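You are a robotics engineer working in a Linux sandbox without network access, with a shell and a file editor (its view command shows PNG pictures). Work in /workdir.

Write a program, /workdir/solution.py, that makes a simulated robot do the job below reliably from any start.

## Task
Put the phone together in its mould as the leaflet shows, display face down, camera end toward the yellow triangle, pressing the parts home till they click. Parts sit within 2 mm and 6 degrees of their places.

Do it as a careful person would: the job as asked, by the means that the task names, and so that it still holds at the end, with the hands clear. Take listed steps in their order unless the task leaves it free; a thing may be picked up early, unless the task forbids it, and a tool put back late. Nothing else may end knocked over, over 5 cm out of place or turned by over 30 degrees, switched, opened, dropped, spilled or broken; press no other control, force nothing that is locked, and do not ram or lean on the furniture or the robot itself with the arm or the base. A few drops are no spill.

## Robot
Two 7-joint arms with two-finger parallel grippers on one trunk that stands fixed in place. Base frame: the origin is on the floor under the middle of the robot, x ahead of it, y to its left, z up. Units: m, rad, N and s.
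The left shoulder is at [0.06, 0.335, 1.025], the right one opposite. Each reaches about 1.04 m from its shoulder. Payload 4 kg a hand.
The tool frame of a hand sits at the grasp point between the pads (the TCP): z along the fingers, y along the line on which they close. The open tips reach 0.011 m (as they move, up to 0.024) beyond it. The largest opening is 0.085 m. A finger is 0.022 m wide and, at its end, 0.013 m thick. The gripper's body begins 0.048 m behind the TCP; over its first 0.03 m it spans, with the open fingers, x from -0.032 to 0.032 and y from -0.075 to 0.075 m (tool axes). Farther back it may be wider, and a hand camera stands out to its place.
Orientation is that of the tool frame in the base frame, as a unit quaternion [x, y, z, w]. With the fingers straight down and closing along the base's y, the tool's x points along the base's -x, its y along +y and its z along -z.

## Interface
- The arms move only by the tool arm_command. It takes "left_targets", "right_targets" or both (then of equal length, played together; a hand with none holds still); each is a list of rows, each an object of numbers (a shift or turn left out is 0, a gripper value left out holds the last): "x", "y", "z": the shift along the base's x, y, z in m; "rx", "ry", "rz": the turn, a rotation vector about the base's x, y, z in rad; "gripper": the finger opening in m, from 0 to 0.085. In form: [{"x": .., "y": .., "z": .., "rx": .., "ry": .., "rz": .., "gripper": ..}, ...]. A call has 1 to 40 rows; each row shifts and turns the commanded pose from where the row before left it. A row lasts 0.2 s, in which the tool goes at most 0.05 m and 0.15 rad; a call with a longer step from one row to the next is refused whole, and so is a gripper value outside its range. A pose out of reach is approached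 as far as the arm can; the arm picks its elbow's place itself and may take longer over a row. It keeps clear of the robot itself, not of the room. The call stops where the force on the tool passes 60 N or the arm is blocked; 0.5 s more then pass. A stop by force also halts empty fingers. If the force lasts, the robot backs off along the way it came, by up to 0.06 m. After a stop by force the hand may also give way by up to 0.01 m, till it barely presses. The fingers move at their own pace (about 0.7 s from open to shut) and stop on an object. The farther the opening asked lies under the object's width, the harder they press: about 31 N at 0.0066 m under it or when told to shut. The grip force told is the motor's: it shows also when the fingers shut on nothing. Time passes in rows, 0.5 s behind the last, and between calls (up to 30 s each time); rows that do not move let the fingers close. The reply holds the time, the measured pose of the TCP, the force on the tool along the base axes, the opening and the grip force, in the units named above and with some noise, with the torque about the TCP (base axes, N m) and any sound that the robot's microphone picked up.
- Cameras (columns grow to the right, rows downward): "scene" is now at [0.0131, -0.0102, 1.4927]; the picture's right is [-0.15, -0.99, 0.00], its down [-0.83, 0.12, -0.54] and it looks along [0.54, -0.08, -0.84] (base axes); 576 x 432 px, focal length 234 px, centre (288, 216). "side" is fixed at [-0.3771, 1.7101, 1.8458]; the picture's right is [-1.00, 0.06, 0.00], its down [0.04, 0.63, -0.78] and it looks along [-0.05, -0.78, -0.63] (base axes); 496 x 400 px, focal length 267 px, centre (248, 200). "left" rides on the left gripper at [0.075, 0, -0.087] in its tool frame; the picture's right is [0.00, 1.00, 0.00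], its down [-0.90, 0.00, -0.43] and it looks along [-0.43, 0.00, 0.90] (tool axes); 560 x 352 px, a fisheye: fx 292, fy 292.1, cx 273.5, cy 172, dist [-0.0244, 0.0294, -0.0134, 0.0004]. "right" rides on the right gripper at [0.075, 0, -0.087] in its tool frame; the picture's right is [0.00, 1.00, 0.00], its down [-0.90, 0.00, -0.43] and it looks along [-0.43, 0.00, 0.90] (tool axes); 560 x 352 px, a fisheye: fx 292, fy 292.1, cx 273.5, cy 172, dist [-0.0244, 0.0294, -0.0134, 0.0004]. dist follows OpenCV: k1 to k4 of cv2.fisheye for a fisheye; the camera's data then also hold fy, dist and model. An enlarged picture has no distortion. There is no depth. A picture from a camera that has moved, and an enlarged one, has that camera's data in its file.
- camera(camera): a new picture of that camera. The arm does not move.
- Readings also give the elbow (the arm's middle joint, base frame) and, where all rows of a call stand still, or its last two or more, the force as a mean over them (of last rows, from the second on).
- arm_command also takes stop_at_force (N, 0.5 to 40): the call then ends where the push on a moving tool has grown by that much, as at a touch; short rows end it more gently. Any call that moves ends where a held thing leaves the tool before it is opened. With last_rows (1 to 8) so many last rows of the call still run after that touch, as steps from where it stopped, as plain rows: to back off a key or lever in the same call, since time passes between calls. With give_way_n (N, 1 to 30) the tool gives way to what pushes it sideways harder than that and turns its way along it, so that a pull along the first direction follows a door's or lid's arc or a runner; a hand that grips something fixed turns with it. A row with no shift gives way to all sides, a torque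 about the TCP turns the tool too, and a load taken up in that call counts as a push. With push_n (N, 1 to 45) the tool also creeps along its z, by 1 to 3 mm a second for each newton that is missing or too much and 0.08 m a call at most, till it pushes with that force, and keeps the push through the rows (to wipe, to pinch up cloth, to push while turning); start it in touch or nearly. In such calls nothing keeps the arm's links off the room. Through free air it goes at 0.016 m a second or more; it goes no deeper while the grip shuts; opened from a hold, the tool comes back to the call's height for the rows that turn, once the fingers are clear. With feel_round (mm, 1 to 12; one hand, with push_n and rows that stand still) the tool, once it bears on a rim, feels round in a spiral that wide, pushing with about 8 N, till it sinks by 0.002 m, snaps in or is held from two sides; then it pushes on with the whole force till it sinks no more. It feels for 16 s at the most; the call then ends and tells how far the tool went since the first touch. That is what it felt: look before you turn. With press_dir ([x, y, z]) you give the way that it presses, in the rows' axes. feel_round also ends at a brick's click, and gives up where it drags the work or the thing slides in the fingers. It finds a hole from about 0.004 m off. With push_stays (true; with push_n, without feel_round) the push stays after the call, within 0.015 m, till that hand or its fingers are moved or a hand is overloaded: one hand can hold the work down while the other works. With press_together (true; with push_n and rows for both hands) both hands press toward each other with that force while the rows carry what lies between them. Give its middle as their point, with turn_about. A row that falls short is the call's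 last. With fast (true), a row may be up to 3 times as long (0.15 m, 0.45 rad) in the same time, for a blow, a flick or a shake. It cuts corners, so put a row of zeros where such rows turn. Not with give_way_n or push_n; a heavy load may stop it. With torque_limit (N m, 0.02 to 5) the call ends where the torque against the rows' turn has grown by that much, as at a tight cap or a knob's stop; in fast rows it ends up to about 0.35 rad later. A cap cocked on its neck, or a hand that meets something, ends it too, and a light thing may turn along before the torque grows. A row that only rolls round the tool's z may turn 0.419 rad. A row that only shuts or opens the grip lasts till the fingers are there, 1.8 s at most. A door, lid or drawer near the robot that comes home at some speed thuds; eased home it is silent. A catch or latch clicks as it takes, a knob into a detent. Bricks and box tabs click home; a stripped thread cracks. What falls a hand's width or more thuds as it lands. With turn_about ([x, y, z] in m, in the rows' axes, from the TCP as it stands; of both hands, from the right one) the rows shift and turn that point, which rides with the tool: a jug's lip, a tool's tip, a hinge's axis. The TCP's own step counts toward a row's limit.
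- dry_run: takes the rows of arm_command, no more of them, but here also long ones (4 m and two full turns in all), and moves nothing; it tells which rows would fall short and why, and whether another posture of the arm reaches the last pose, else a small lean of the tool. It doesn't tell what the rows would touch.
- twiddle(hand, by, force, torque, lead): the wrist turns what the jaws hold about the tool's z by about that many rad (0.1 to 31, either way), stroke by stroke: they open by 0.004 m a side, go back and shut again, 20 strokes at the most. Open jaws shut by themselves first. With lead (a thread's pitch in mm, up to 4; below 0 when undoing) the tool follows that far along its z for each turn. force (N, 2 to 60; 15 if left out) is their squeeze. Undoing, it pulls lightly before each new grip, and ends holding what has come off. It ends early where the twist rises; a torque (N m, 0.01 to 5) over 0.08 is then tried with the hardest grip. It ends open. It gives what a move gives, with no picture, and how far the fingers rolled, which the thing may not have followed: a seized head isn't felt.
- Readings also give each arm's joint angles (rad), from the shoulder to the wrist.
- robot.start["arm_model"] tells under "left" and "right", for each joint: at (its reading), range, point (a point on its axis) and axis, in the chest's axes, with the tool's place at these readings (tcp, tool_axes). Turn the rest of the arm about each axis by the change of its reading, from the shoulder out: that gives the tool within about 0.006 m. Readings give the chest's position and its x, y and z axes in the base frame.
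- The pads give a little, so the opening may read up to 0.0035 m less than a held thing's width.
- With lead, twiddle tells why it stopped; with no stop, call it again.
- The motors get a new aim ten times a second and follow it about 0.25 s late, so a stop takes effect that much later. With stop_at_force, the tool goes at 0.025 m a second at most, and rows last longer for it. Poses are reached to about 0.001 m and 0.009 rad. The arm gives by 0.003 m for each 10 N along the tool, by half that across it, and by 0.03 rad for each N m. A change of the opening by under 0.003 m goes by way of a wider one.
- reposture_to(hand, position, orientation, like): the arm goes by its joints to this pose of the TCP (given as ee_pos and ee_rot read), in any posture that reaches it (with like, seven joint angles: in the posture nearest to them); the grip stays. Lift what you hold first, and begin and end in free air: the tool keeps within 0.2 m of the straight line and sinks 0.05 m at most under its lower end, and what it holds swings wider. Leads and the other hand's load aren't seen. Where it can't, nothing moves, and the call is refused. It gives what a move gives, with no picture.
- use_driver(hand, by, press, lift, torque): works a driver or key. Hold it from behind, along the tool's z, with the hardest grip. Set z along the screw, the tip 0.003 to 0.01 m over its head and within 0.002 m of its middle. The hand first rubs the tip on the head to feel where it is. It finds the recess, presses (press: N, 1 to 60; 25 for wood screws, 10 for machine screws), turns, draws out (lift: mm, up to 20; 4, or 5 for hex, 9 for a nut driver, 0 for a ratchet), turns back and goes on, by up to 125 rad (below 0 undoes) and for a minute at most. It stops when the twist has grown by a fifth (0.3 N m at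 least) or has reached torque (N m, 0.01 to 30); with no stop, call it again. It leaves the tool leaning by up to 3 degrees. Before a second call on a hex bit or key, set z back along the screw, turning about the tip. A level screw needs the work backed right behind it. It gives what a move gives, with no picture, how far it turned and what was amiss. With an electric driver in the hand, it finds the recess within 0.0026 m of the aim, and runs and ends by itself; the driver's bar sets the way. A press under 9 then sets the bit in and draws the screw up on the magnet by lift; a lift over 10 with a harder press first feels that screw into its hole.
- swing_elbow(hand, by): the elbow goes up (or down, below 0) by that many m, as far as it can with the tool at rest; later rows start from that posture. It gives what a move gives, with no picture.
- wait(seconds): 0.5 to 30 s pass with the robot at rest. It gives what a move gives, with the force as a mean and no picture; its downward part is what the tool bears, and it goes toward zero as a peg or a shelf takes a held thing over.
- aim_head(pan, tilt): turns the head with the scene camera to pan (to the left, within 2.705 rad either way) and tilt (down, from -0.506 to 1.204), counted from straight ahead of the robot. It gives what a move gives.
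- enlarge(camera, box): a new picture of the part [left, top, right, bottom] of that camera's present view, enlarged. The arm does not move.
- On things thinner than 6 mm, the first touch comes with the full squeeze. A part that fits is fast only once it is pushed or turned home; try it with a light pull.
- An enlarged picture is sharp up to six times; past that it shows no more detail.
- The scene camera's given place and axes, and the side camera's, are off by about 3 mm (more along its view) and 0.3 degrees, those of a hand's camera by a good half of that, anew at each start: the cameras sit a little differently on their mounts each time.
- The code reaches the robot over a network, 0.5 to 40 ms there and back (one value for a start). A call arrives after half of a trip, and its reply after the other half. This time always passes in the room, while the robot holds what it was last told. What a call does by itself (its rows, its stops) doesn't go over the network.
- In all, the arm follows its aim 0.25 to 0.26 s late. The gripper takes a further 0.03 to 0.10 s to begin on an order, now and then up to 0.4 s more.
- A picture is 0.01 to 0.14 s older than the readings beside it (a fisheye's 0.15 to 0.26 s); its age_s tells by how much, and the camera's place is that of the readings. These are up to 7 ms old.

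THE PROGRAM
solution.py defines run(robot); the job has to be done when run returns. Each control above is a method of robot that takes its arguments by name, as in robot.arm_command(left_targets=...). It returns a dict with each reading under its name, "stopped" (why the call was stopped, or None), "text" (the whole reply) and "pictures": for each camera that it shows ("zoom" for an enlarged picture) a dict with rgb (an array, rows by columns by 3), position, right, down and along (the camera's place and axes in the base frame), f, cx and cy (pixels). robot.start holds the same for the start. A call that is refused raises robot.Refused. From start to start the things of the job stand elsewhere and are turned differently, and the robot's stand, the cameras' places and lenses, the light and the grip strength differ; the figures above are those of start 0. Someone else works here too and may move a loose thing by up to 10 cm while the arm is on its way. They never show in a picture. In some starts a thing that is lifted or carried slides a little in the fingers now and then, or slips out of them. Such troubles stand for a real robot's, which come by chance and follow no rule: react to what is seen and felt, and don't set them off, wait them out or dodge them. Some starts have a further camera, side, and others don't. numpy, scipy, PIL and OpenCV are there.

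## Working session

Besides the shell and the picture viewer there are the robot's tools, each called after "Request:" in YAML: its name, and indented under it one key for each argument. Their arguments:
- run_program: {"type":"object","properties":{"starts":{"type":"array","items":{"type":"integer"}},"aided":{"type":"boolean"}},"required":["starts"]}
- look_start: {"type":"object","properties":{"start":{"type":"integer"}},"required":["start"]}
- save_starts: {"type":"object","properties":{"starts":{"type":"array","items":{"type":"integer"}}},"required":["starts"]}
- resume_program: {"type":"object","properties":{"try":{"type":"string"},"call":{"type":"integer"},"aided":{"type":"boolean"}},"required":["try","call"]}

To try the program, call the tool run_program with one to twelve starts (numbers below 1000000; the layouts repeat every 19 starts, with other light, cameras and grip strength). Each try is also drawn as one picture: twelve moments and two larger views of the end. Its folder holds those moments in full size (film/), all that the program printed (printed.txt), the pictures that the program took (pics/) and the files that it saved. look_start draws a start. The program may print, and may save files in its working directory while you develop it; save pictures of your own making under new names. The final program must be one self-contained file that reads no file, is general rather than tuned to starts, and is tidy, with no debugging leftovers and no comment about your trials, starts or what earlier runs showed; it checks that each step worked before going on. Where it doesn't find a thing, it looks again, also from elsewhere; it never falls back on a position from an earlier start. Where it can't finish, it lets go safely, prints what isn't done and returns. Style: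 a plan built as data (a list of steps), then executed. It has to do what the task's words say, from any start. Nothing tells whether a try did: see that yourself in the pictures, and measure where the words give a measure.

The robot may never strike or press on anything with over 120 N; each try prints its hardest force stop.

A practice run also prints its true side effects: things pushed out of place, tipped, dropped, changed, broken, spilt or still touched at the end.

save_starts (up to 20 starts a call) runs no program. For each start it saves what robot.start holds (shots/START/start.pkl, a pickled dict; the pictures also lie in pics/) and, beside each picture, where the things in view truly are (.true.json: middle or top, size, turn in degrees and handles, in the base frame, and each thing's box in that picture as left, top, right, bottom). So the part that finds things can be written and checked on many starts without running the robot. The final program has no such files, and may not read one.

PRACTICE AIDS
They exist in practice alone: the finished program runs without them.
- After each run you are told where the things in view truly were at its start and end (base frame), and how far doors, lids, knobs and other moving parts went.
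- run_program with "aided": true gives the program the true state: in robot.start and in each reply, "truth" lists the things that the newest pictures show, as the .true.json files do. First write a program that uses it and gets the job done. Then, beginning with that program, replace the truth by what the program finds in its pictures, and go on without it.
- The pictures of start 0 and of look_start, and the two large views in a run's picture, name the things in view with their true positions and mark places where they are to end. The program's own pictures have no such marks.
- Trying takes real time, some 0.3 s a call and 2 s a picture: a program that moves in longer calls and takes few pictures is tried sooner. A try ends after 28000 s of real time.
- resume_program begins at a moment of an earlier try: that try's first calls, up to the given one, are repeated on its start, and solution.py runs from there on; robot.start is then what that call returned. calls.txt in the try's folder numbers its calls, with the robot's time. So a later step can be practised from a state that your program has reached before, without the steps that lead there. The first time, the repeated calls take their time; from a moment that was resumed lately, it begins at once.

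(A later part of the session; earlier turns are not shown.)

View /workdir/tmp/ov0.png

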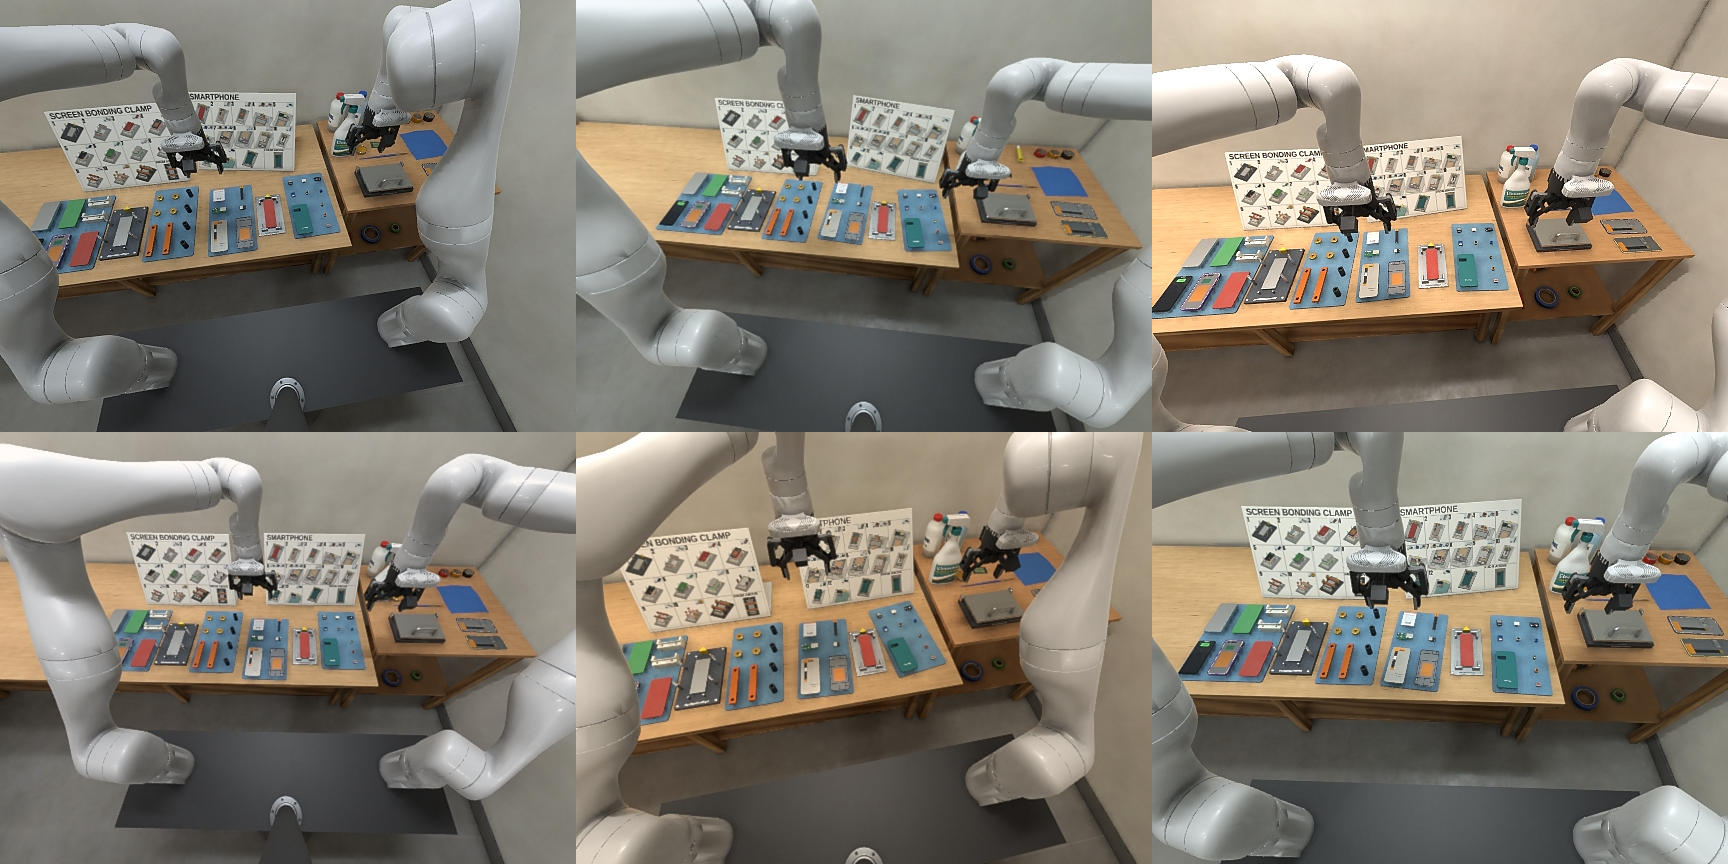

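View /workdir/tmp/ov6.png

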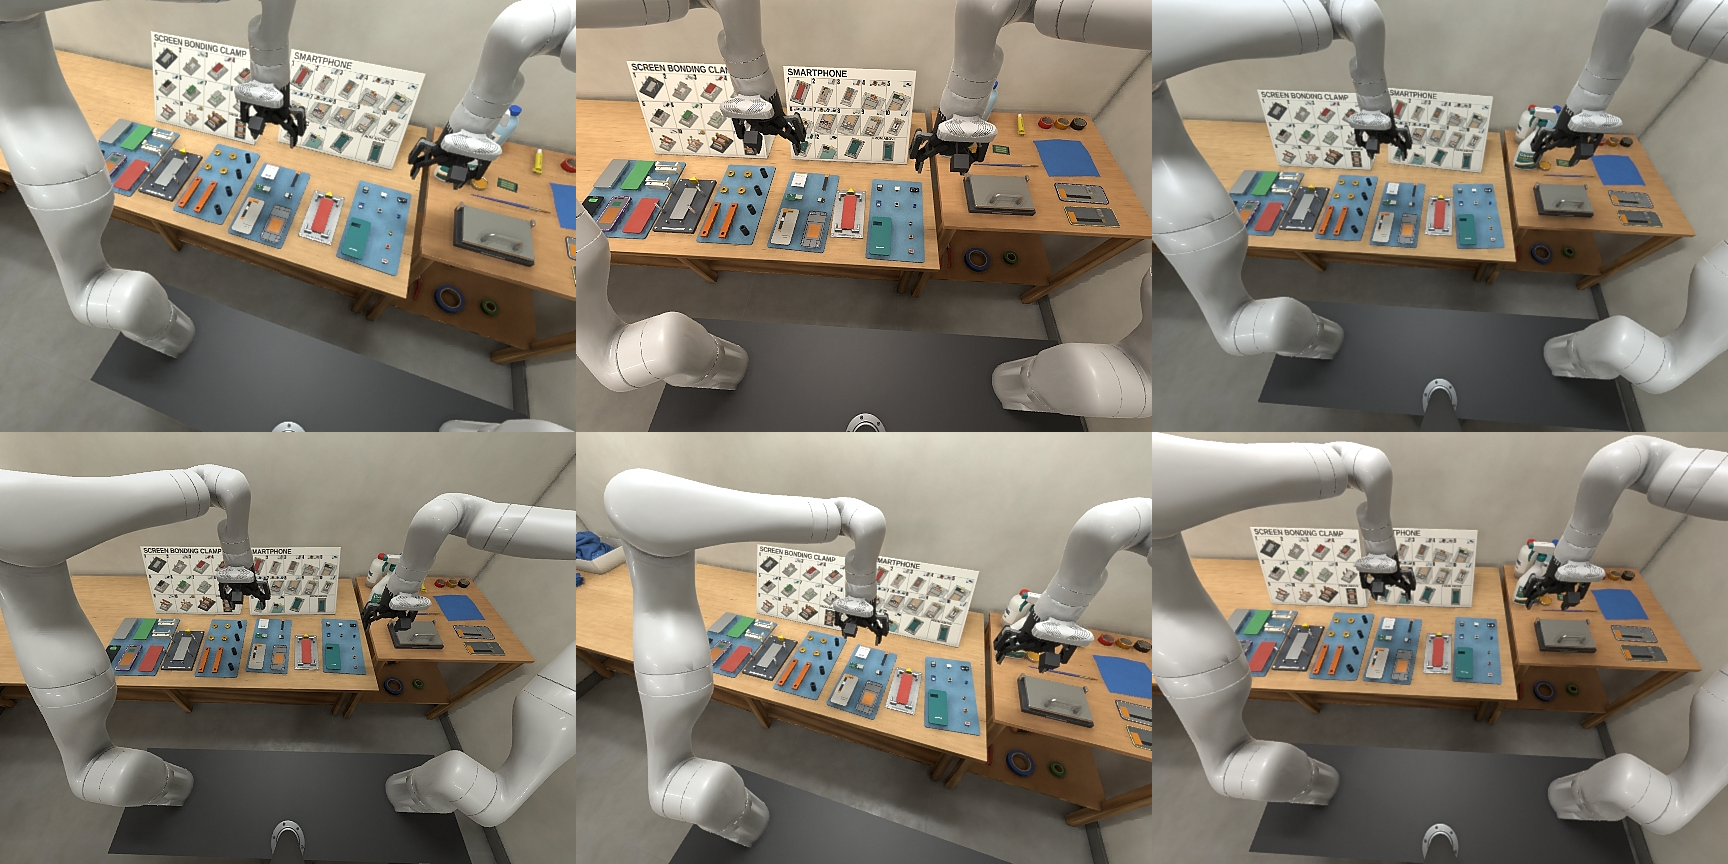

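View /workdir/tmp/ov12.png

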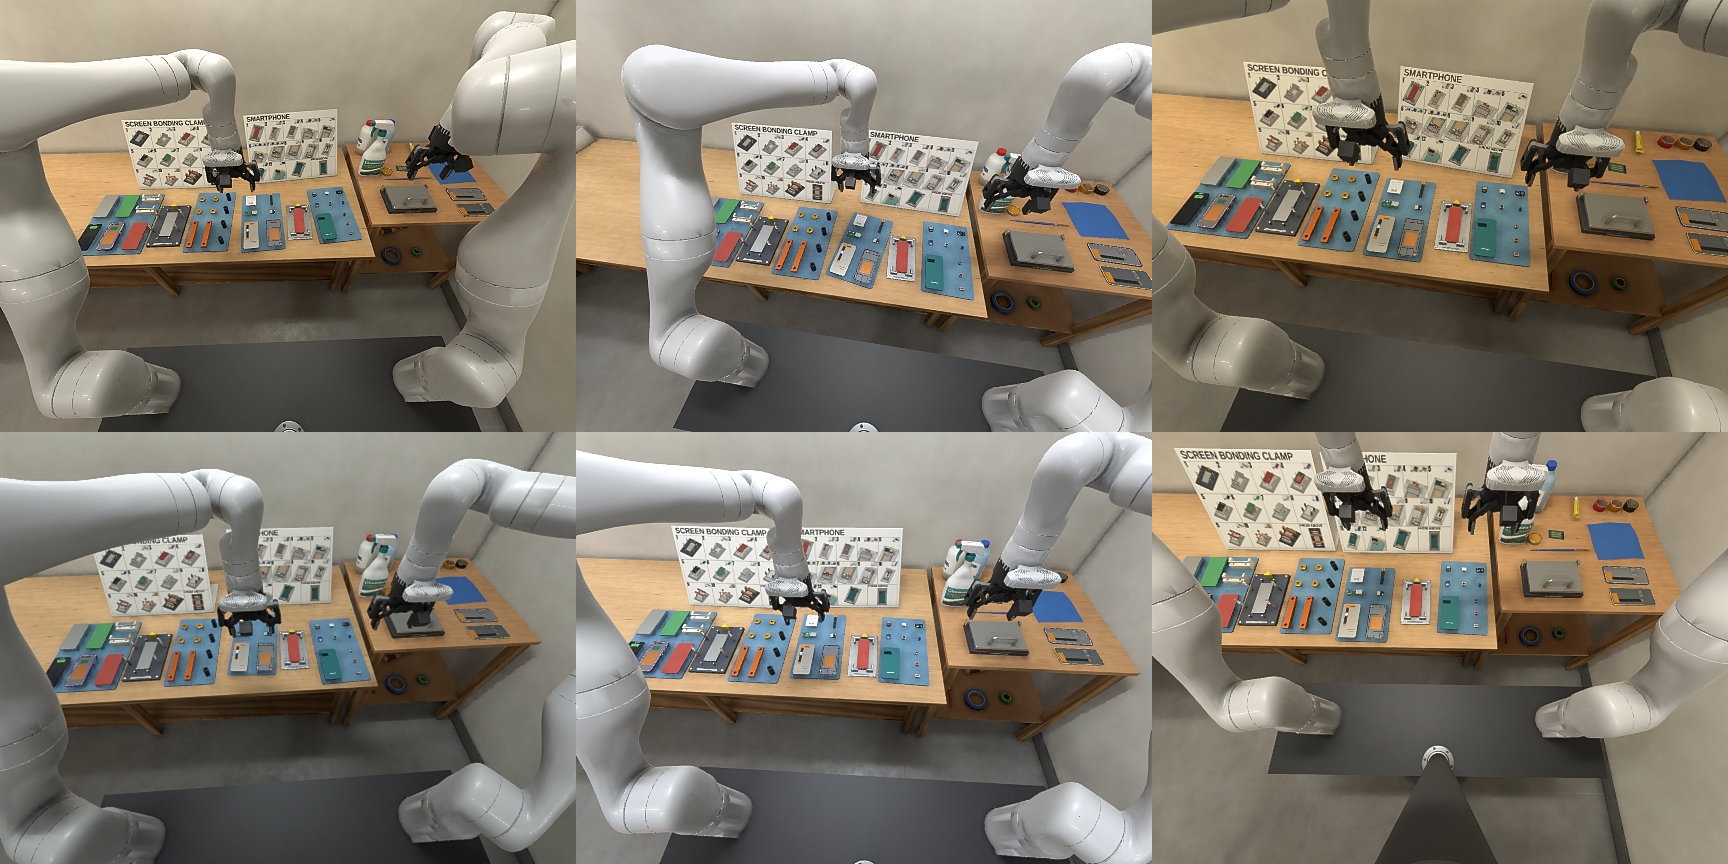

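```bash
cd /workdir; cat > lib0.py <<'E'
import numpy as np, cv2, pickle, time
from scipy.spatial.transform import Rotation as Rot
DOWN = Rot.from_quat([0,1,0,0])
class X:
    def __init__(s, robot):
        s.r=robot; s.last=robot.start
    def pose(s,h):
        return np.array(s.last[h+'_ee_pos']), Rot.from_quat(s.last[h+'_ee_rot'])
    def rows(s,h,p,R=None,g=None,step=0.045):
        p0,R0=s.pose(h)
        d=np.array(p)-p0
        rv=(R*R0.inv()).as_rotvec() if R is not None else np.zeros(3)
        n=max(1,int(np.ceil(np.linalg.norm(d)/step)),int(np.ceil(np.linalg.norm(rv)/0.14)))
        row=dict(zip(('x','y','z','rx','ry','rz'),map(float,np.r_[d,rv]/n)))
        if g is not None: row['gripper']=g
        return [dict(row) for _ in range(n)]
    def go(s,h,p,R=None,g=None,step=0.045,**k):
        s.last=s.r.arm_command(**{h+'_targets':s.rows(h,p,R,g,step)},**k)
        return s.last
    def show(s,h,tag=''):
        l=s.last
        print(tag,l['time_s'],l[h+'_ee_pos'],l[h+'_ee_rot'],'F',l[h+'_ft_force'],'T',l[h+'_torque'],'w',l[h+'_grip_width'],l[h+'_finger_force'],l['stopped'],[x for x in l['text'].split('\n') if 'sound' in x.lower() or 'click' in x.lower()])
def yaw(a,tilt=0):
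    return Rot.from_rotvec([0,0,a])*Rot.from_rotvec([0,-tilt,0])*DOWN
E
cat > body.py <<'E'
def run(robot):
    x=X(robot)
    t=time.time()
    x.go('left',[0.45,0.40,1.05],yaw(0))
    print(x.last['text'], list(x.last['pictures']), list(x.last), time.time()-t)
    x.go('right',[0.62,-0.03,0.96],yaw(0,0.55))
    x.show('right')
    r=robot.camera(camera='right')
    print(r['text'],list(r))
    r=robot.enlarge(camera='right',box=[140,40,420,216])
    print(r['text'],{k:(v.shape if k=='rgb' else v) for k,v in r['pictures']['zoom'].items()})
    r=robot.enlarge(camera='scene',box=[170,80,310,185])
    print(r['text'],{k:(v.shape if k=='rgb' else v) for k,v in r['pictures']['zoom'].items()})
    x.go('right',[0.45,-0.40,1.05],yaw(0))
    r=robot.enlarge(camera='scene',box=[170,80,310,185])
    r=robot.enlarge(camera='scene',box=[200,160,350,270])
    print(r.get('truth'))
E
cat lib0.py body.py > solution.py
```

```text
(no output)
```

Request:
run_program:
  starts: [0]
  aided: true

```text
start 0: the program ran to its end; ended at 8 s after 8 calls; force stops 0; side effects: none; picture: runs/003_start0/film.png
truly, at the start (base frame, m): cleaned display middle [0.438, 0.174, 0.754], turned -89.0 degrees; earpiece middle [0.421, -0.223, 0.755], turned -89.0 degrees; selfie camera middle [0.469, -0.222, 0.755], turned -89.0 degrees; vibration motor middle [0.517, -0.221, 0.755], turned -89.0 degrees; middle frame middle [0.439, 0.084, 0.755], turned -89.0 degrees; main board middle [0.548, 0.175, 0.754], turned -89.0 degrees; board cover middle [0.549, 0.085, 0.754], turned -89.0 degrees; small battery middle [0.622, 0.176, 0.755], turned -89.0 degrees; link cable middle [0.623, 0.086, 0.755], turned -89.0 degrees; phone back middle [0.463, -0.132, 0.756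], turned -89.0 degrees; charging board middle [0.583, -0.116, 0.755], turned -89.0 degrees; main camera middle [0.584, -0.174, 0.755], turned -89.0 degrees; wide camera middle [0.585, -0.232, 0.755], turned -89.0 degrees; loudspeaker middle [0.647, -0.115, 0.755], turned -89.0 degrees; port cover middle [0.648, -0.173, 0.755], turned -89.0 degrees; lens cover middle [0.649, -0.231, 0.754], turned -89.0 degrees
truly, at the end (base frame, m): cleaned display middle [0.438, 0.174, 0.754], turned -89.0 degrees; earpiece middle [0.421, -0.223, 0.755], turned -89.0 degrees; selfie camera middle [0.469, -0.222, 0.755], turned -89.0 degrees; vibration motor middle [0.517, -0.221, 0.755], turned -89.0 degrees; middle frame middle [0.439, 0.084, 0.755], turned -89.0 degrees; main board middle [0.548, 0.175, 0.754], turned -89.0 degrees; board cover middle [0.549, 0.085, 0.754], turned -89.0 degrees; small battery middle [0.622, 0.176, 0.755], turned -89.0 degrees; link cable middle [0.623, 0.086, 0.755], turned -89.0 degrees; phone back middle [0.463, -0.132, 0.756], turned -89.0 degrees; charging board middle [0.583, -0.116, 0.755], turned -89.0 degrees; main camera middle [0.584, -0.174, 0.755], turned -89.0 degrees; wide camera middle [0.585, -0.232, 0.755], turned -89.0 degrees; loudspeaker middle [0.647, -0.115, 0.755], turned -89.0 degrees; port cover middle [0.648, -0.173, 0.755], turned -89.0 degrees; lens cover middle [0.649, -0.231, 0.754], turned -89.0 degrees
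, -0.9892,  0.    ]), 'down': array([-0.8312,  0.1233, -0.5421]), 'along': array([ 0.5362, -0.0796, -0.8403]), 'f': 962.2, 'cx': 485.5, 'cy': 559.5, 'age_s': 0.023, 'rgb': (432, 576, 3)}
[{'name': 'cleaned display', 'centre': [0.438, 0.174, 0.754], 'size': [0.06, 0.128, 0.002], 'yaw': -89.0, 'tilt': 0, 'foot_top_z': [0.753, 0.755]}, {'name': 'earpiece', 'centre': [0.421, -0.223, 0.755], 'size': [0.015, 0.01, 0.004], 'yaw': -89.0, 'tilt': 0, 'foot_top_z': [0.753, 0.757]}, {'name': 'selfie camera', 'centre': [0.469, -0.222, 0.755], 'size': [0.01, 0.01, 0.005], 'yaw': -89.0, 'tilt': 0, 'foot_top_z': [0.753, 0.758]}, {'name': 'vibration motor', 'centre': [0.517, -0.221, 0.755], 'size': [0.009, 0.009, 0.004], 'yaw': -89.0, 'tilt': 0, 'foot_top_z': [0.753, 0.757]}, {'name': 'middle frame', 'centre': [0.439, 0.084, 0.755], 'size': [0.06, 0.128, 0.003], 'yaw': -89.0, 'tilt': 0, 'foot_top_z': [0.753, 0.756]}, {'name': 'main board', 'centre': [0.548, 0.175, 0.754], 'size': [0.054, 0.025, 0.002], 'yaw': -89.0, 'tilt': 0, 'foot_top_z': [0.753, 0.755]}, {'name': 'board cover', 'centre': [0.549, 0.085, 0.754], 'size': [0.023, 0.016, 0.003], 'yaw': -89.0, 'tilt': 0, 'foot_top_z': [0.753, 0.756]}, {'name': 'small battery', 'centre': [0.622, 0.176, 0.755], 'size': [0.044, 0.06, 0.005], 'yaw': -89.0, 'tilt': 0, 'foot_top_z': [0.753, 0.757]}, {'name': 'link cable', 'centre': [0.623, 0.086, 0.755], 'size': [0.011, 0.075, 0.003], 'yaw': -89.0, 'tilt': 0, 'foot_top_z': [0.753, 0.756]}, {'name': 'phone back', 'centre': [0.463, -0.132, 0.756], 'size': [0.06, 0.128, 0.007], 'yaw': -89.0, 'tilt': 0, 'foot_top_z': [0.753, 0.76]}, {'name': 'charging board', 'centre': [0.583, -0.116, 0.755], 'size': [0.017, 0.022, 0.004], 'yaw': -89.0, 'tilt': 0, 'foot_top_z': [0.753, 0.757]}, {'name': 'main camera',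 'centre': [0.584, -0.174, 0.755], 'size': [0.013, 0.013, 0.005], 'yaw': -89.0, 'tilt': 0, 'foot_top_z': [0.753, 0.758]}, {'name': 'wide camera', 'centre': [0.585, -0.232, 0.755], 'size': [0.01, 0.01, 0.004], 'yaw': -89.0, 'tilt': 0, 'foot_top_z': [0.753, 0.757]}, {'name': 'loudspeaker', 'centre': [0.647, -0.115, 0.755], 'size': [0.018, 0.022, 0.005], 'yaw': -89.0, 'tilt': 0, 'foot_top_z': [0.753, 0.758]}, {'name': 'port cover', 'centre': [0.648, -0.173, 0.755], 'size': [0.016, 0.013, 0.004], 'yaw': -89.0, 'tilt': 0, 'foot_top_z': [0.753, 0.757]}, {'name': 'lens cover', 'centre': [0.649, -0.231, 0.754], 'size': [0.031, 0.018, 0.003], 'yaw': -89.0, 'tilt': 0, 'foot_top_z': [0.753, 0.756]}]
```

```bash
cd /workdir; ls -R runs/003_start0; cat runs/003_start0/calls.txt; cut -c1-900 runs/003_start0/printed.txt
```

```text
runs/003_start0:
calls.txt
film
film.png
pics
printed.txt
solution.py

runs/003_start0/film:
00_0s.png
01_0s.png
02_0s.png
03_5s.png
04_5s.png
05_5s.png
06_5s.png
07_5s.png
08_5s.png
09_8s.png
10_8s.png
11_8s.png

runs/003_start0/pics:
000_left.json
000_left.png
000_right.json
000_right.png
000_scene.json
000_scene.png
000_side.json
000_side.png
004_right.json
004_right.png
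005_zoom.json
005_zoom.png
006_zoom.json
006_zoom.png
008_zoom.json
008_zoom.png
009_zoom.json
009_zoom.png
1 2.2 s arm_command
2 5.0 s arm_command
3 5.1 s camera
4 5.1 s enlarge
5 5.1 s enlarge
6 8.4 s arm_command
7 8.4 s enlarge
8 8.5 s enlarge
time_s: 2.2
left_ee_pos: [0.4497, 0.3993, 1.0509]
left_ee_rot: [0.0, 1.0, 0.0, 0.001]
left_ft_force: [0.0, 0.0, 0.8]
left_torque: [0.04, -0.02, -0.04]
left_grip_width: 0.0853
left_finger_force: 0.1
left_joint angles: [-0.815, 0.325, -0.862, 1.574, 0.25, 1.358, 3.067]
left_elbow: [0.1379, 0.4282, 1.4273]
right_ee_pos: [0.5378, -0.3367, 0.9935]
right_ee_rot: [0.0, 1.0, 0.0, 0.0]
right_ft_force: [1.2, -0.1, 0.0]
right_torque: [0.0, -0.01, 0.03]
right_grip_width: 0.0852
right_finger_force: 0.1
right_joint angles: [0.564, 0.562, 0.96, 1.482, -0.466, 1.339, -2.71]
right_elbow: [0.2587, -0.2127, 1.3775]
left joints allow a turn about the tool's z of: [0.873, -6.283]
chest position: [0.0, 0.0001, 1.0249]
chest axes: [[1.0, 0.0001, 0.0], [-0.0001, 1.0, 0.0], [0.0, 0.0, 1.0]]
head pan, tilt: [-0.147, 0.998] [] ['stopped', 'text', 'time_s', 'left_ee_pos', 'left_ee_rot', 'left_ft_force', 'left_torque', 'left_grip_width', 'left_finger_force', 'left_joint angles', 'left_elbow', 'right_ee_pos', 'right_ee_rot', 'right_ft_force', 'right_torque', 'right_grip_width', 'right_finger_force', 'right_joint angles', 'right_elbow', "left joints allow a turn about the tool's z of", 'chest position', 'chest axes', 'head pan, tilt', 'truth', 'pictures'] 1.1790642738342285
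 5.0 [0.6196, -0.0299, 0.9608] [0.002, 0.962, -0.001, 0.271] F [-0.6, 0.0, 0.6] T [0.01, -0.03, 0.02] w 0.0852 0.0 None []
taken ['stopped', 'text', 'taken', 'truth', 'pictures']
1.69 times; it has an f, cx and cy of its own {'position': array([ 0.5094, -0.0296,  0.9959]), 'right': array([ 4.4e-03,  1.0e+00, -1.0e-04]), 'down': array([ 0.5451, -0.0024,  0.8384]), 'along': array([ 0.8384, -0.0037, -0.5451]), 'f': 492.5, 'cx': 264.3, 'cy': 371.8, 'age_s': 0.2, 'rgb': (560, 560, 3)}
4.11 times; it has an f, cx and cy of its own {'position': array([ 0.0131, -0.0102,  1.4927]), 'right': array([-0.1468, -0.9892,  0.    ]), 'down': array([-0.8312,  0.1233, -0.5421]), 'along': array([ 0.5362, -0.0796, -0.8403]), 'f': 962.2, 'cx': 485.5, 'cy': 559.5, 'age_s': 0.023, 'rgb': (432, 576, 3)}
[{'name': 'cleaned display', 'centre': [0.438, 0.174, 0.754], 'size': [0.06, 0.128, 0.002], 'yaw': -89.0, 'tilt': 0, 'foot_top_z': [0.753, 0.755]}, {'name': 'earpiece', 'centre': [0.421, -0.223, 0.755], 'size': [0.015, 0.01, 0.004], 'yaw': -89.0, 'tilt': 0, 'foot_top_z': [0.753, 0.757]}, {'name': 'selfie camera', 'centre': [0.469, -0.222, 0.755], 'size': [0.01, 0.01, 0.005], 'yaw': -89.0, 'tilt': 0, 'foot_top_z': [0.753, 0.758]}, {'name': 'vibration motor', 'centre': [0.517, -0.221, 0.755], 'size': [0.009, 0.009, 0.004], 'yaw': -89.0, 'tilt': 0, 'foot_top_z': [0.753, 0.757]}, {'name': 'middle frame', 'centre': [0.439, 0.084, 0.755], 'size': [0.06, 0.128, 0.003], 'yaw': -89.0, 'tilt': 0, 'foot_top_z': [0.753, 0.756]}, {'name': 'main board', 'centre': [0.548, 0.175, 0.754], 'size': [0.054, 0.025, 0.002], 'yaw': -89.0, 'tilt': 0, 'foot_top_z': [0.753, 0.755]}, {'name': 'board cover', 'centr
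```

View /workdir/runs/003_start0/pics/005_zoom.png

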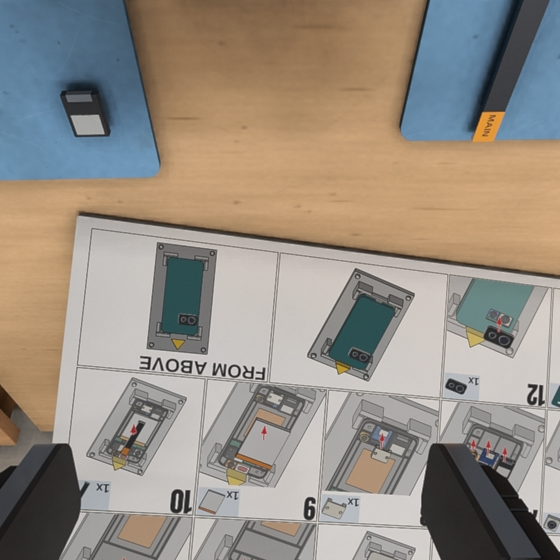

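View /workdir/runs/003_start0/pics/008_zoom.png

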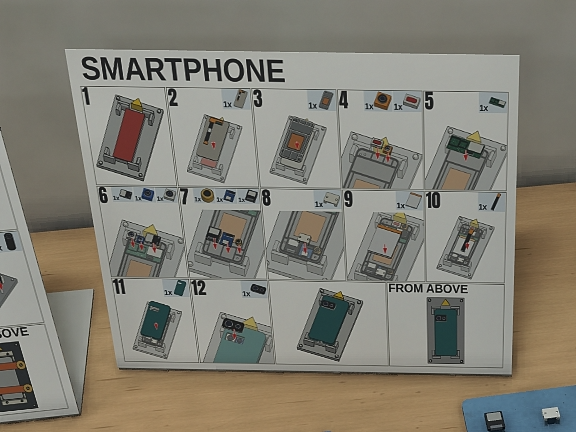

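View /workdir/runs/003_start0/pics/009_zoom.png

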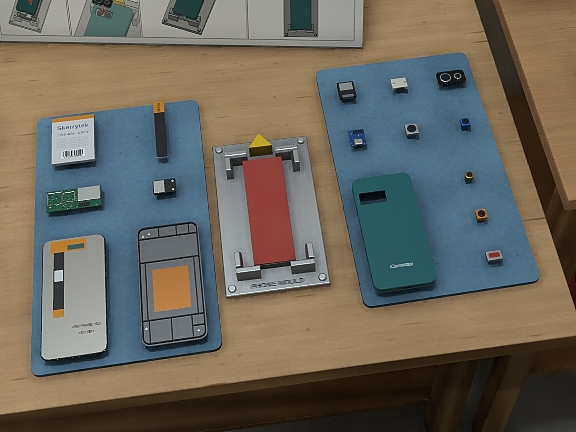

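View /workdir/runs/003_start0/film.png

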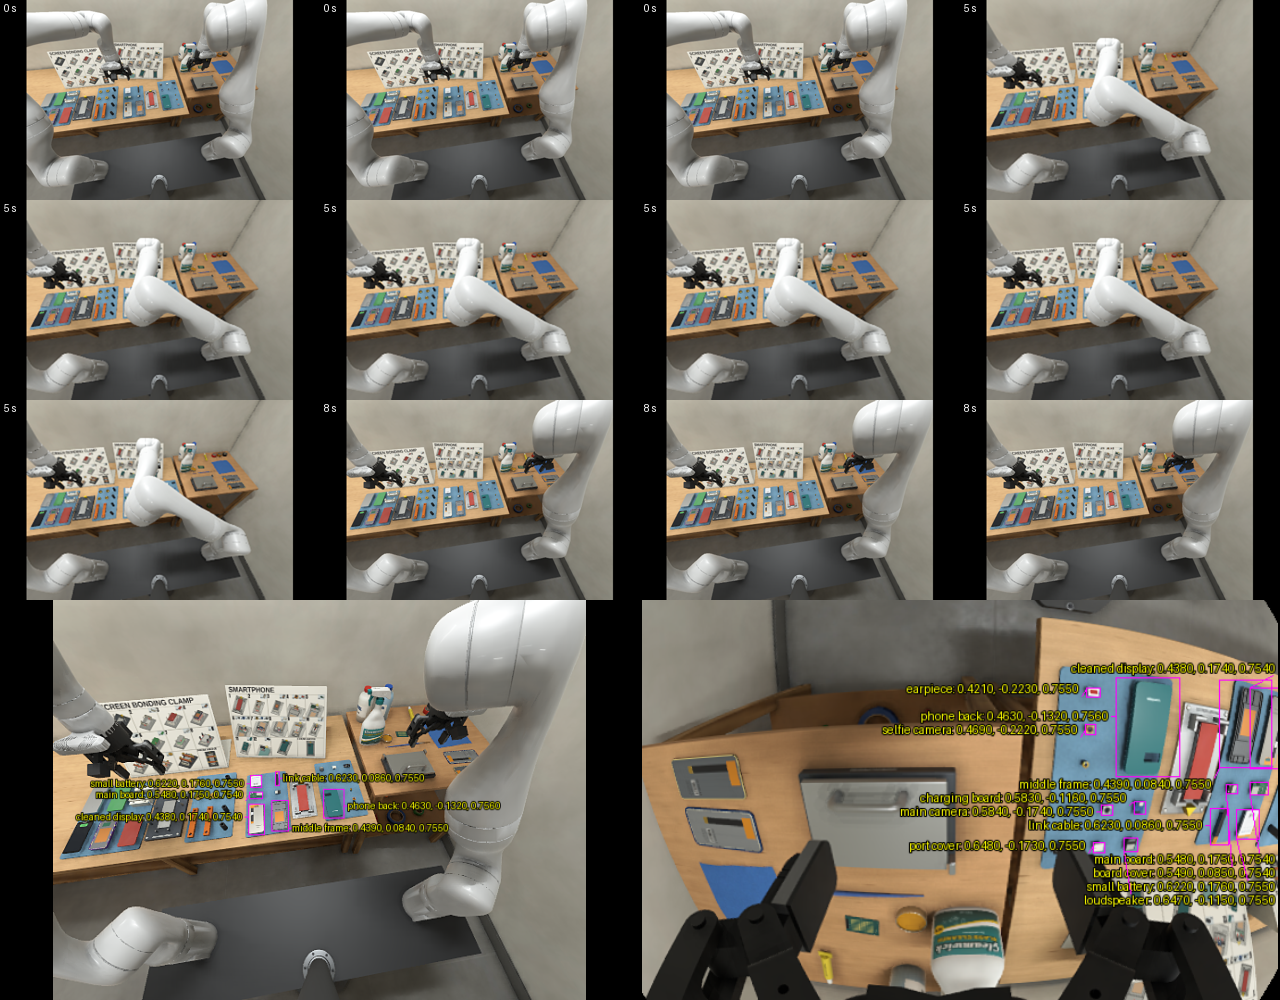

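```bash
cd /workdir; cat >> lib0.py <<'E'
def project(c,P):
    P=np.atleast_2d(P)-c['position']
    q=np.stack([P@c['right'],P@c['down'],P@c['along']],1)
    if c.get('model')=='fisheye':
        r=np.hypot(q[:,0],q[:,1]); th=np.arctan2(r,q[:,2]); k=c['dist']
        d=th*(1+k[0]*th**2+k[1]*th**4+k[2]*th**6+k[3]*th**8)/np.maximum(r,1e-12)
        return np.stack([c['f']*d*q[:,0]+c['cx'],c['fy']*d*q[:,1]+c['cy']],1)
    return np.stack([c['f']*q[:,0]/q[:,2]+c['cx'],c['f']*q[:,1]/q[:,2]+c['cy']],1)
def ray(c,u,v):
    d=np.array(c['along'])+(u-c['cx'])/c['f']*np.array(c['right'])+(v-c['cy'])/c['f']*np.array(c['down'])
    return d
def hit(c,u,v,z):
    d=ray(c,u,v); p=np.array(c['position']); return p+d*(z-p[2])/d[2]
E
python3 - <<'E'
import sys; sys.path.insert(0,'/workdir')
from lib0 import *
import json
c=json.load(open('/workdir/runs/003_start0/pics/008_zoom.json')); print(c)
a=hit(c,118,368,0.75); b=hit(c,511,374,0.75); print(a,b,np.linalg.norm(a-b))
# top corners: same width
from scipy.optimize import least_squares
def f(t):
    A=np.array(c['position'])+t[0]*ray(c,65,49); B=np.array(c['position'])+t[1]*ray(c,519,55)
    return (A-B)-(a-b)
s=least_squares(f,[1,1]); A=np.array(c['position'])+s.x[0]*ray(c,65,49); B=np.array(c['position'])+s.x[1]*ray(c,519,55); print(A,B,s.fun)
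c=json.load(open('/workdir/runs/003_start0/pics/009_zoom.json'))
for p in [(213,146),(307,137),(330,287),(226,297),(260,134)]: print(hit(c,*p,0.756))
for p in [(244,158),(281,155),(294,260),(250,264)]: print(hit(c,*p,0.765))
E
```

```text
{'position': [0.0131, -0.0102, 1.4927], 'right': [-0.1468, -0.9892, 0.0], 'down': [-0.8312, 0.1233, -0.5421], 'along': [0.5362, -0.0796, -0.8403], 'f': 962.2, 'cx': 485.5, 'cy': 559.5, 'age_s': 0.037}
[0.78144205 0.26731788 0.75      ] [ 0.71215839 -0.14100321  0.75      ] 0.4141573895849601
[0.92724718 0.24198963 1.0075263 ] [ 0.85766482 -0.16627985  1.00699033] [ 2.98694546e-04 -5.16104705e-05  5.35963022e-04]
[0.5916424  0.03408735 0.756     ]
[ 0.58906119 -0.06327044  0.756     ]
[ 0.41060969 -0.06177938  0.756     ]
[0.41433713 0.03486221 0.756     ]
[ 0.60015563 -0.01541109  0.756     ]
[0.56476298 0.0037019  0.765     ]
[ 0.56303854 -0.03365597  0.765     ]
[ 0.43914093 -0.03185504  0.765     ]
[0.44088382 0.00934384 0.765     ]
```

```bash
cd /workdir; cat > body.py <<'E'
CAMP=np.array([0.075,0,-0.087])
def zoom_at(robot,h,cam,P,half):
    u,v=project(cam,P)[0]
    box=[int(u-half),int(v-half),int(u+half),int(v+half)]
    box=[max(box[0],0),max(box[1],0),min(box[2],560),min(box[3],352)]
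    r=robot.enlarge(camera=h,box=box)
    z=r['pictures']['zoom']
    print(box,r['text'],z['f'],z['cx'],z['cy'],z['rgb'].shape)
    return z
def run(robot):
    x=X(robot)
    x.go('left',[0.45,0.40,1.05],yaw(0))
    a=np.array([0.781,0.267,0.75]); b=np.array([0.712,-0.141,0.75]); A=np.array([0.927,0.242,1.007])
    ex=b-a; ey=A-a
    n=np.cross(ey,ex); n/=np.linalg.norm(n)
    if n[0]<0: n=-n
    R=yaw(-0.168,0.6)
    k=0
    for row,fy in enumerate([0.70,0.41,0.15]):
        for col,fx in enumerate([0.125,0.315,0.505,0.695,0.885]):
            if row==2 and col==3: continue
            P=a+ex*fx+ey*fy
            if row==2 and col==2: P=a+ex*0.56+ey*fy
            if row==2 and col==4: P=a+ex*0.84+ey*fy
            C=P-n*0.24
            x.go('right',C-R.apply(CAMP),R)
            cam=robot.camera(camera='right')['pictures']['right']
            z=zoom_at(robot,'right',cam,P,52)
            k+=1
            cv2.imwrite(f'leaf{k:02d}.png',z['rgb'][::-1,::-1,::-1])
    x.go('right',[0.5,-0.10,1.0],yaw(0))
E
cat lib0.py body.py > solution.py
```

```text
(no output)
```

Request:
run_program:
  starts: [0]

```text
start 0: the program ran to its end; ended at 19 s after 44 calls; force stops 0; side effects: none; picture: runs/004_start0/film.png
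truly, at the start (base frame, m): cleaned display middle [0.438, 0.174, 0.754], turned -89.0 degrees; earpiece middle [0.421, -0.223, 0.755], turned -89.0 degrees; selfie camera middle [0.469, -0.222, 0.755], turned -89.0 degrees; vibration motor middle [0.517, -0.221, 0.755], turned -89.0 degrees; middle frame middle [0.439, 0.084, 0.755], turned -89.0 degrees; main board middle [0.548, 0.175, 0.754], turned -89.0 degrees; board cover middle [0.549, 0.085, 0.754], turned -89.0 degrees; small battery middle [0.622, 0.176, 0.755], turned -89.0 degrees; link cable middle [0.623, 0.086, 0.755], turned -89.0 degrees; phone back middle [0.463, -0.132, 0.756], turned -89.0 degrees; charging board middle [0.583, -0.116, 0.755], turned -89.0 degrees; main camera middle [0.584, -0.174, 0.755], turned -89.0 degrees; wide camera middle [0.585, -0.232, 0.755], turned -89.0 degrees; loudspeaker middle [0.647, -0.115, 0.755], turned -89.0 degrees; port cover middle [0.648, -0.173, 0.755], turned -89.0 degrees; lens cover middle [0.649, -0.231, 0.754], turned -89.0 degrees
truly, at the end (base frame, m): cleaned display middle [0.438, 0.174, 0.754], turned -89.0 degrees; earpiece middle [0.421, -0.223, 0.755], turned -89.0 degrees; selfie camera middle [0.469, -0.222, 0.755], turned -89.0 degrees; vibration motor middle [0.517, -0.221, 0.755], turned -89.0 degrees; middle frame middle [0.439, 0.084, 0.755], turned -89.0 degrees; main board middle [0.548, 0.175, 0.754], turned -89.0 degrees; board cover middle [0.549, 0.085, 0.754], turned -89.0 degrees; small battery middle [0.622, 0.176, 0.755], turned -89.0 degrees; link cable middle [0.623, 0.086, 0.755], turned -89.0 degrees; phone back middle [0.463, -0.132, 0.756], turned -89.0 degrees; charging board middle [0.583, -0.116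, 0.755], turned -89.0 degrees; main camera middle [0.584, -0.174, 0.755], turned -89.0 degrees; wide camera middle [0.585, -0.232, 0.755], turned -89.0 degrees; loudspeaker middle [0.647, -0.115, 0.755], turned -89.0 degrees; port cover middle [0.648, -0.173, 0.755], turned -89.0 degrees; lens cover middle [0.649, -0.231, 0.754], turned -89.0 degrees
[431, 214, 535, 318] 2.23 times; it has an f, cx and cy of its own 650.5 -395.1 -39.3 (560, 560, 3)
[386, 219, 490, 323] 2.97 times; it has an f, cx and cy of its own 867.4 -356.7 -114.1 (560, 560, 3)
[329, 223, 433, 327] 3.86 times; it has an f, cx and cy of its own 1128.2 -220.0 -199.5 (560, 560, 3)
[253, 212, 357, 316] 4.57 times; it has an f, cx and cy of its own 1333.4 115.4 -184.3 (560, 560, 3)
[224, 120, 328, 224] 5.26 times; it has an f, cx and cy of its own 1536.1 266.1 279.8 (560, 560, 3)
[478, 51, 560, 155] 2.26 times; it has an f, cx and cy of its own 659.3 -562.0 539.9 (560, 560, 3)
[433, 44, 537, 148] 2.33 times; it has an f, cx and cy of its own 680.5 -417.6 548.4 (560, 560, 3)
[367, 40, 471, 144] 3.45 times; it has an f, cx and cy of its own 1006.8 -335.7 629.0 (560, 560, 3)
[287, 37, 391, 141] 4.49 times; it has an f, cx and cy of its own 1309.8 -55.2 699.6 (560, 560, 3)
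[222, 123, 326, 227] 5.26 times; it has an f, cx and cy of its own 1536.1 277.1 263.3 (560, 560, 3)
[464, 63, 560, 167] 2.15 times; it has an f, cx and cy of its own 627.0 -483.2 484.4 (560, 560, 3)
[407, 60, 511, 164] 2.91 times; it has an f, cx and cy of its own 849.2 -419.8 523.2 (560, 560, 3)
[316, 52, 420, 156] 4.32 times; it has an f, cx and cy of its own 1261.0 -185.5 619.8 (560, 560, 3)
[221, 121, 325, 225] 5.26 times; it has an f, cx and cy of its own 1536.1 282.5 274.3 (560, 560, 3)
```

```bash
cd /workdir; ls runs/004_start0 ; cat runs/004_start0/calls.txt | head -20; python3 -c "
import cv2,numpy as np
ims=[cv2.imread(f'runs/004_start0/leaf{k:02d}.png') for k in range(1,15)]
ims.append(ims[0]*0)
m=np.vstack([np.hstack(ims[i:i+5]) for i in (0,5,10)])
cv2.imwrite('tmp/leaf.png',cv2.resize(m,None,fx=0.5,fy=0.5,interpolation=cv2.INTER_AREA))
"
```

```text
calls.txt
film
film.png
leaf01.png
leaf02.png
leaf03.png
leaf04.png
leaf05.png
leaf06.png
leaf07.png
leaf08.png
leaf09.png
leaf10.png
leaf11.png
leaf12.png
leaf13.png
leaf14.png
pics
printed.txt
solution.py
1 2.0 s arm_command
2 5.0 s arm_command
3 5.1 s camera
4 5.1 s enlarge
5 5.9 s arm_command
6 5.9 s camera
7 5.9 s enlarge
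8 6.7 s arm_command
9 6.7 s camera
10 6.8 s enlarge
11 7.8 s arm_command
12 7.8 s camera
13 7.8 s enlarge
14 8.9 s arm_command
15 8.9 s camera
16 9.0 s enlarge
17 9.9 s arm_command
18 9.9 s camera
19 10.0 s enlarge
20 10.7 s arm_command
```

View /workdir/tmp/leaf.png

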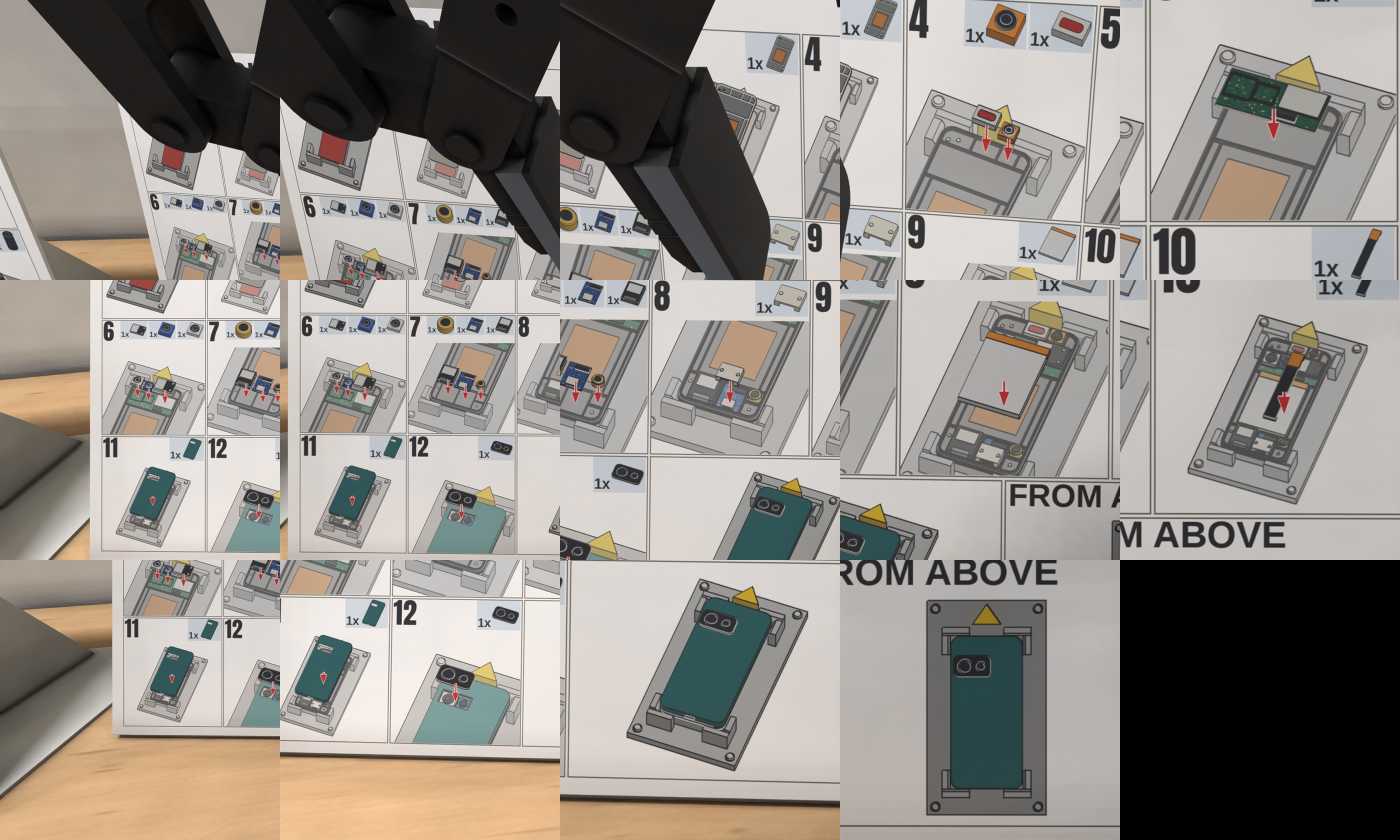

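```bash
cd /workdir; cat > body.py <<'E'
CAMP=np.array([0.075,0,-0.087])
def zoom_at(robot,h,cam,P,half):
    u,v=project(cam,P)[0]
    box=[int(u-half),int(v-half),int(u+half),int(v+half)]
    box=[max(box[0],0),max(box[1],0),min(box[2],560),min(box[3],352)]
    r=robot.enlarge(camera=h,box=box)
    z=r['pictures']['zoom']
    return z
def run(robot):
    x=X(robot)
    a=np.array([0.781,0.267,0.75]); b=np.array([0.712,-0.141,0.75]); A=np.array([0.927,0.242,1.007])
    ex=b-a; ey=A-a
    n=np.cross(ey,ex); n/=np.linalg.norm(n)
    if n[0]<0: n=-n
    R=yaw(-0.168,0.6)
    P=a+ex*0.125+ey*0.7
    print(robot.dry_run(right_targets=x.rows('right',P-n*0.24-R.apply(CAMP),R))['text'])
    x.go('right',[0.45,-0.40,1.05],yaw(0))
    k=0
    for row,fy in enumerate([0.73,0.44,0.17]):
        for col,fx in enumerate([0.125,0.315,0.505,0.695,0.885]):
            if row==2 and col>1: continue
            P=a+ex*fx+ey*fy
            C=P-n*0.22
            x.go('left',C-R.apply(CAMP),R)
            print(np.round(C-R.apply(CAMP),3), x.last['left_ee_pos'], x.last['stopped'],x.last['text'].split('\n')[-1][:200])
            cam=robot.camera(camera='left')['pictures']['left']
            z=zoom_at(robot,'left',cam,P,50)
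            k+=1
            cv2.imwrite(f'leaf{k:02d}.png',z['rgb'][::-1,::-1,::-1])
    x.go('left',[0.5,0.10,1.0],yaw(0))
E
cat lib0.py body.py > solution.py
```

```text
(no output)
```

Request:
run_program:
  starts: [0]

```text
start 0: the program ran to its end; ended at 23 s after 39 calls; force stops 0; side effects: none; picture: runs/005_start0/film.png
truly, at the start (base frame, m): cleaned display middle [0.438, 0.174, 0.754], turned -89.0 degrees; earpiece middle [0.421, -0.223, 0.755], turned -89.0 degrees; selfie camera middle [0.469, -0.222, 0.755], turned -89.0 degrees; vibration motor middle [0.517, -0.221, 0.755], turned -89.0 degrees; middle frame middle [0.439, 0.084, 0.755], turned -89.0 degrees; main board middle [0.548, 0.175, 0.754], turned -89.0 degrees; board cover middle [0.549, 0.085, 0.754], turned -89.0 degrees; small battery middle [0.622, 0.176, 0.755], turned -89.0 degrees; link cable middle [0.623, 0.086, 0.755], turned -89.0 degrees; phone back middle [0.463, -0.132, 0.756], turned -89.0 degrees; charging board middle [0.583, -0.116, 0.755], turned -89.0 degrees; main camera middle [0.584, -0.174, 0.755], turned -89.0 degrees; wide camera middle [0.585, -0.232, 0.755], turned -89.0 degrees; loudspeaker middle [0.647, -0.115, 0.755], turned -89.0 degrees; port cover middle [0.648, -0.173, 0.755], turned -89.0 degrees; lens cover middle [0.649, -0.231, 0.754], turned -89.0 degrees
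truly, at the end (base frame, m): cleaned display middle [0.438, 0.174, 0.754], turned -89.0 degrees; earpiece middle [0.421, -0.223, 0.755], turned -89.0 degrees; selfie camera middle [0.469, -0.222, 0.755], turned -89.0 degrees; middle frame middle [0.439, 0.084, 0.755], turned -89.0 degrees; main board middle [0.548, 0.175, 0.754], turned -89.0 degrees; board cover middle [0.549, 0.085, 0.754], turned -89.0 degrees; small battery middle [0.622, 0.176, 0.755], turned -89.0 degrees; link cable middle [0.623, 0.086, 0.755], turned -89.0 degrees; phone back middle [0.463, -0.132, 0.756], turned -89.0 degrees; charging board middle [0.583, -0.116, 0.755], turned -89.0 degrees; main camera middle [0.584, -0.174, 0.755], turned -89.0 degrees; wide camera middle [0.585, -0.232, 0.755], turned -89.0 degrees; loudspeaker middle [0.647, -0.115, 0.755], turned -89.0 degrees; port cover middle [0.648, -0.173, 0.755], turned -89.0 degrees; lens cover middle [0.649, -0.231, 0.754], turned -89.0 degrees; large parts board middle [0.516, 0.13, 0.748], turned -89.0 degrees
right hand would fall short: row 8, 9, 10, 11, 12, 13, 14 (row 8: joint 7 at its end (1 is at the shoulder); short by 0.041 m and 0.052 rad; no clear posture reaches the last pose from here)
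[0.8   0.211 1.018] [0.8016, 0.2109, 1.018] None head pan, tilt: [-0.147, 0.998]
[0.787 0.133 1.018] [0.7848, 0.1332, 1.0197] None head pan, tilt: [-0.147, 0.998]
[0.774 0.056 1.018] [0.7771, 0.0577, 1.0175] None head pan, tilt: [-0.147, 0.998]
[ 0.761 -0.022  1.018] [0.7605, -0.0223, 1.0194] None head pan, tilt: [-0.147, 0.998]
[ 0.748 -0.099  1.018] [0.7489, -0.1011, 1.0161] None head pan, tilt: [-0.147, 0.998]
[0.758 0.218 0.943] [0.7558, 0.2162, 0.9438] None head pan, tilt: [-0.147, 0.998]
[0.745 0.141 0.943] [0.7469, 0.1424, 0.943] None head pan, tilt: [-0.147, 0.998]
[0.732 0.063 0.943] [0.7324, 0.0655, 0.9441] None head pan, tilt: [-0.147, 0.998]
[ 0.719 -0.014  0.943] [0.7156, -0.0153, 0.9438] None head pan, tilt: [-0.147, 0.998]
[ 0.706 -0.092  0.943] [0.7062, -0.0914, 0.9421] None head pan, tilt: [-0.147, 0.998]
[0.719 0.225 0.874] [0.7206, 0.2237, 0.8733] None head pan, tilt: [-0.147, 0.998]
[0.706 0.147 0.874] [0.7055, 0.1495, 0.873] None head pan, tilt: [-0.147, 0.998]
```

```bash
cd /workdir; python3 -c "
import cv2,numpy as np
ims=[cv2.imread(f'runs/005_start0/leaf{k:02d}.png') for k in range(1,13)]
for j in range(2):
    s=ims[6*j:6*j+6]
    cv2.imwrite(f'tmp/leaf{j}.png',np.vstack([np.hstack(s[:3]),np.hstack(s[3:])]))
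"
```

```text
(no output)
```

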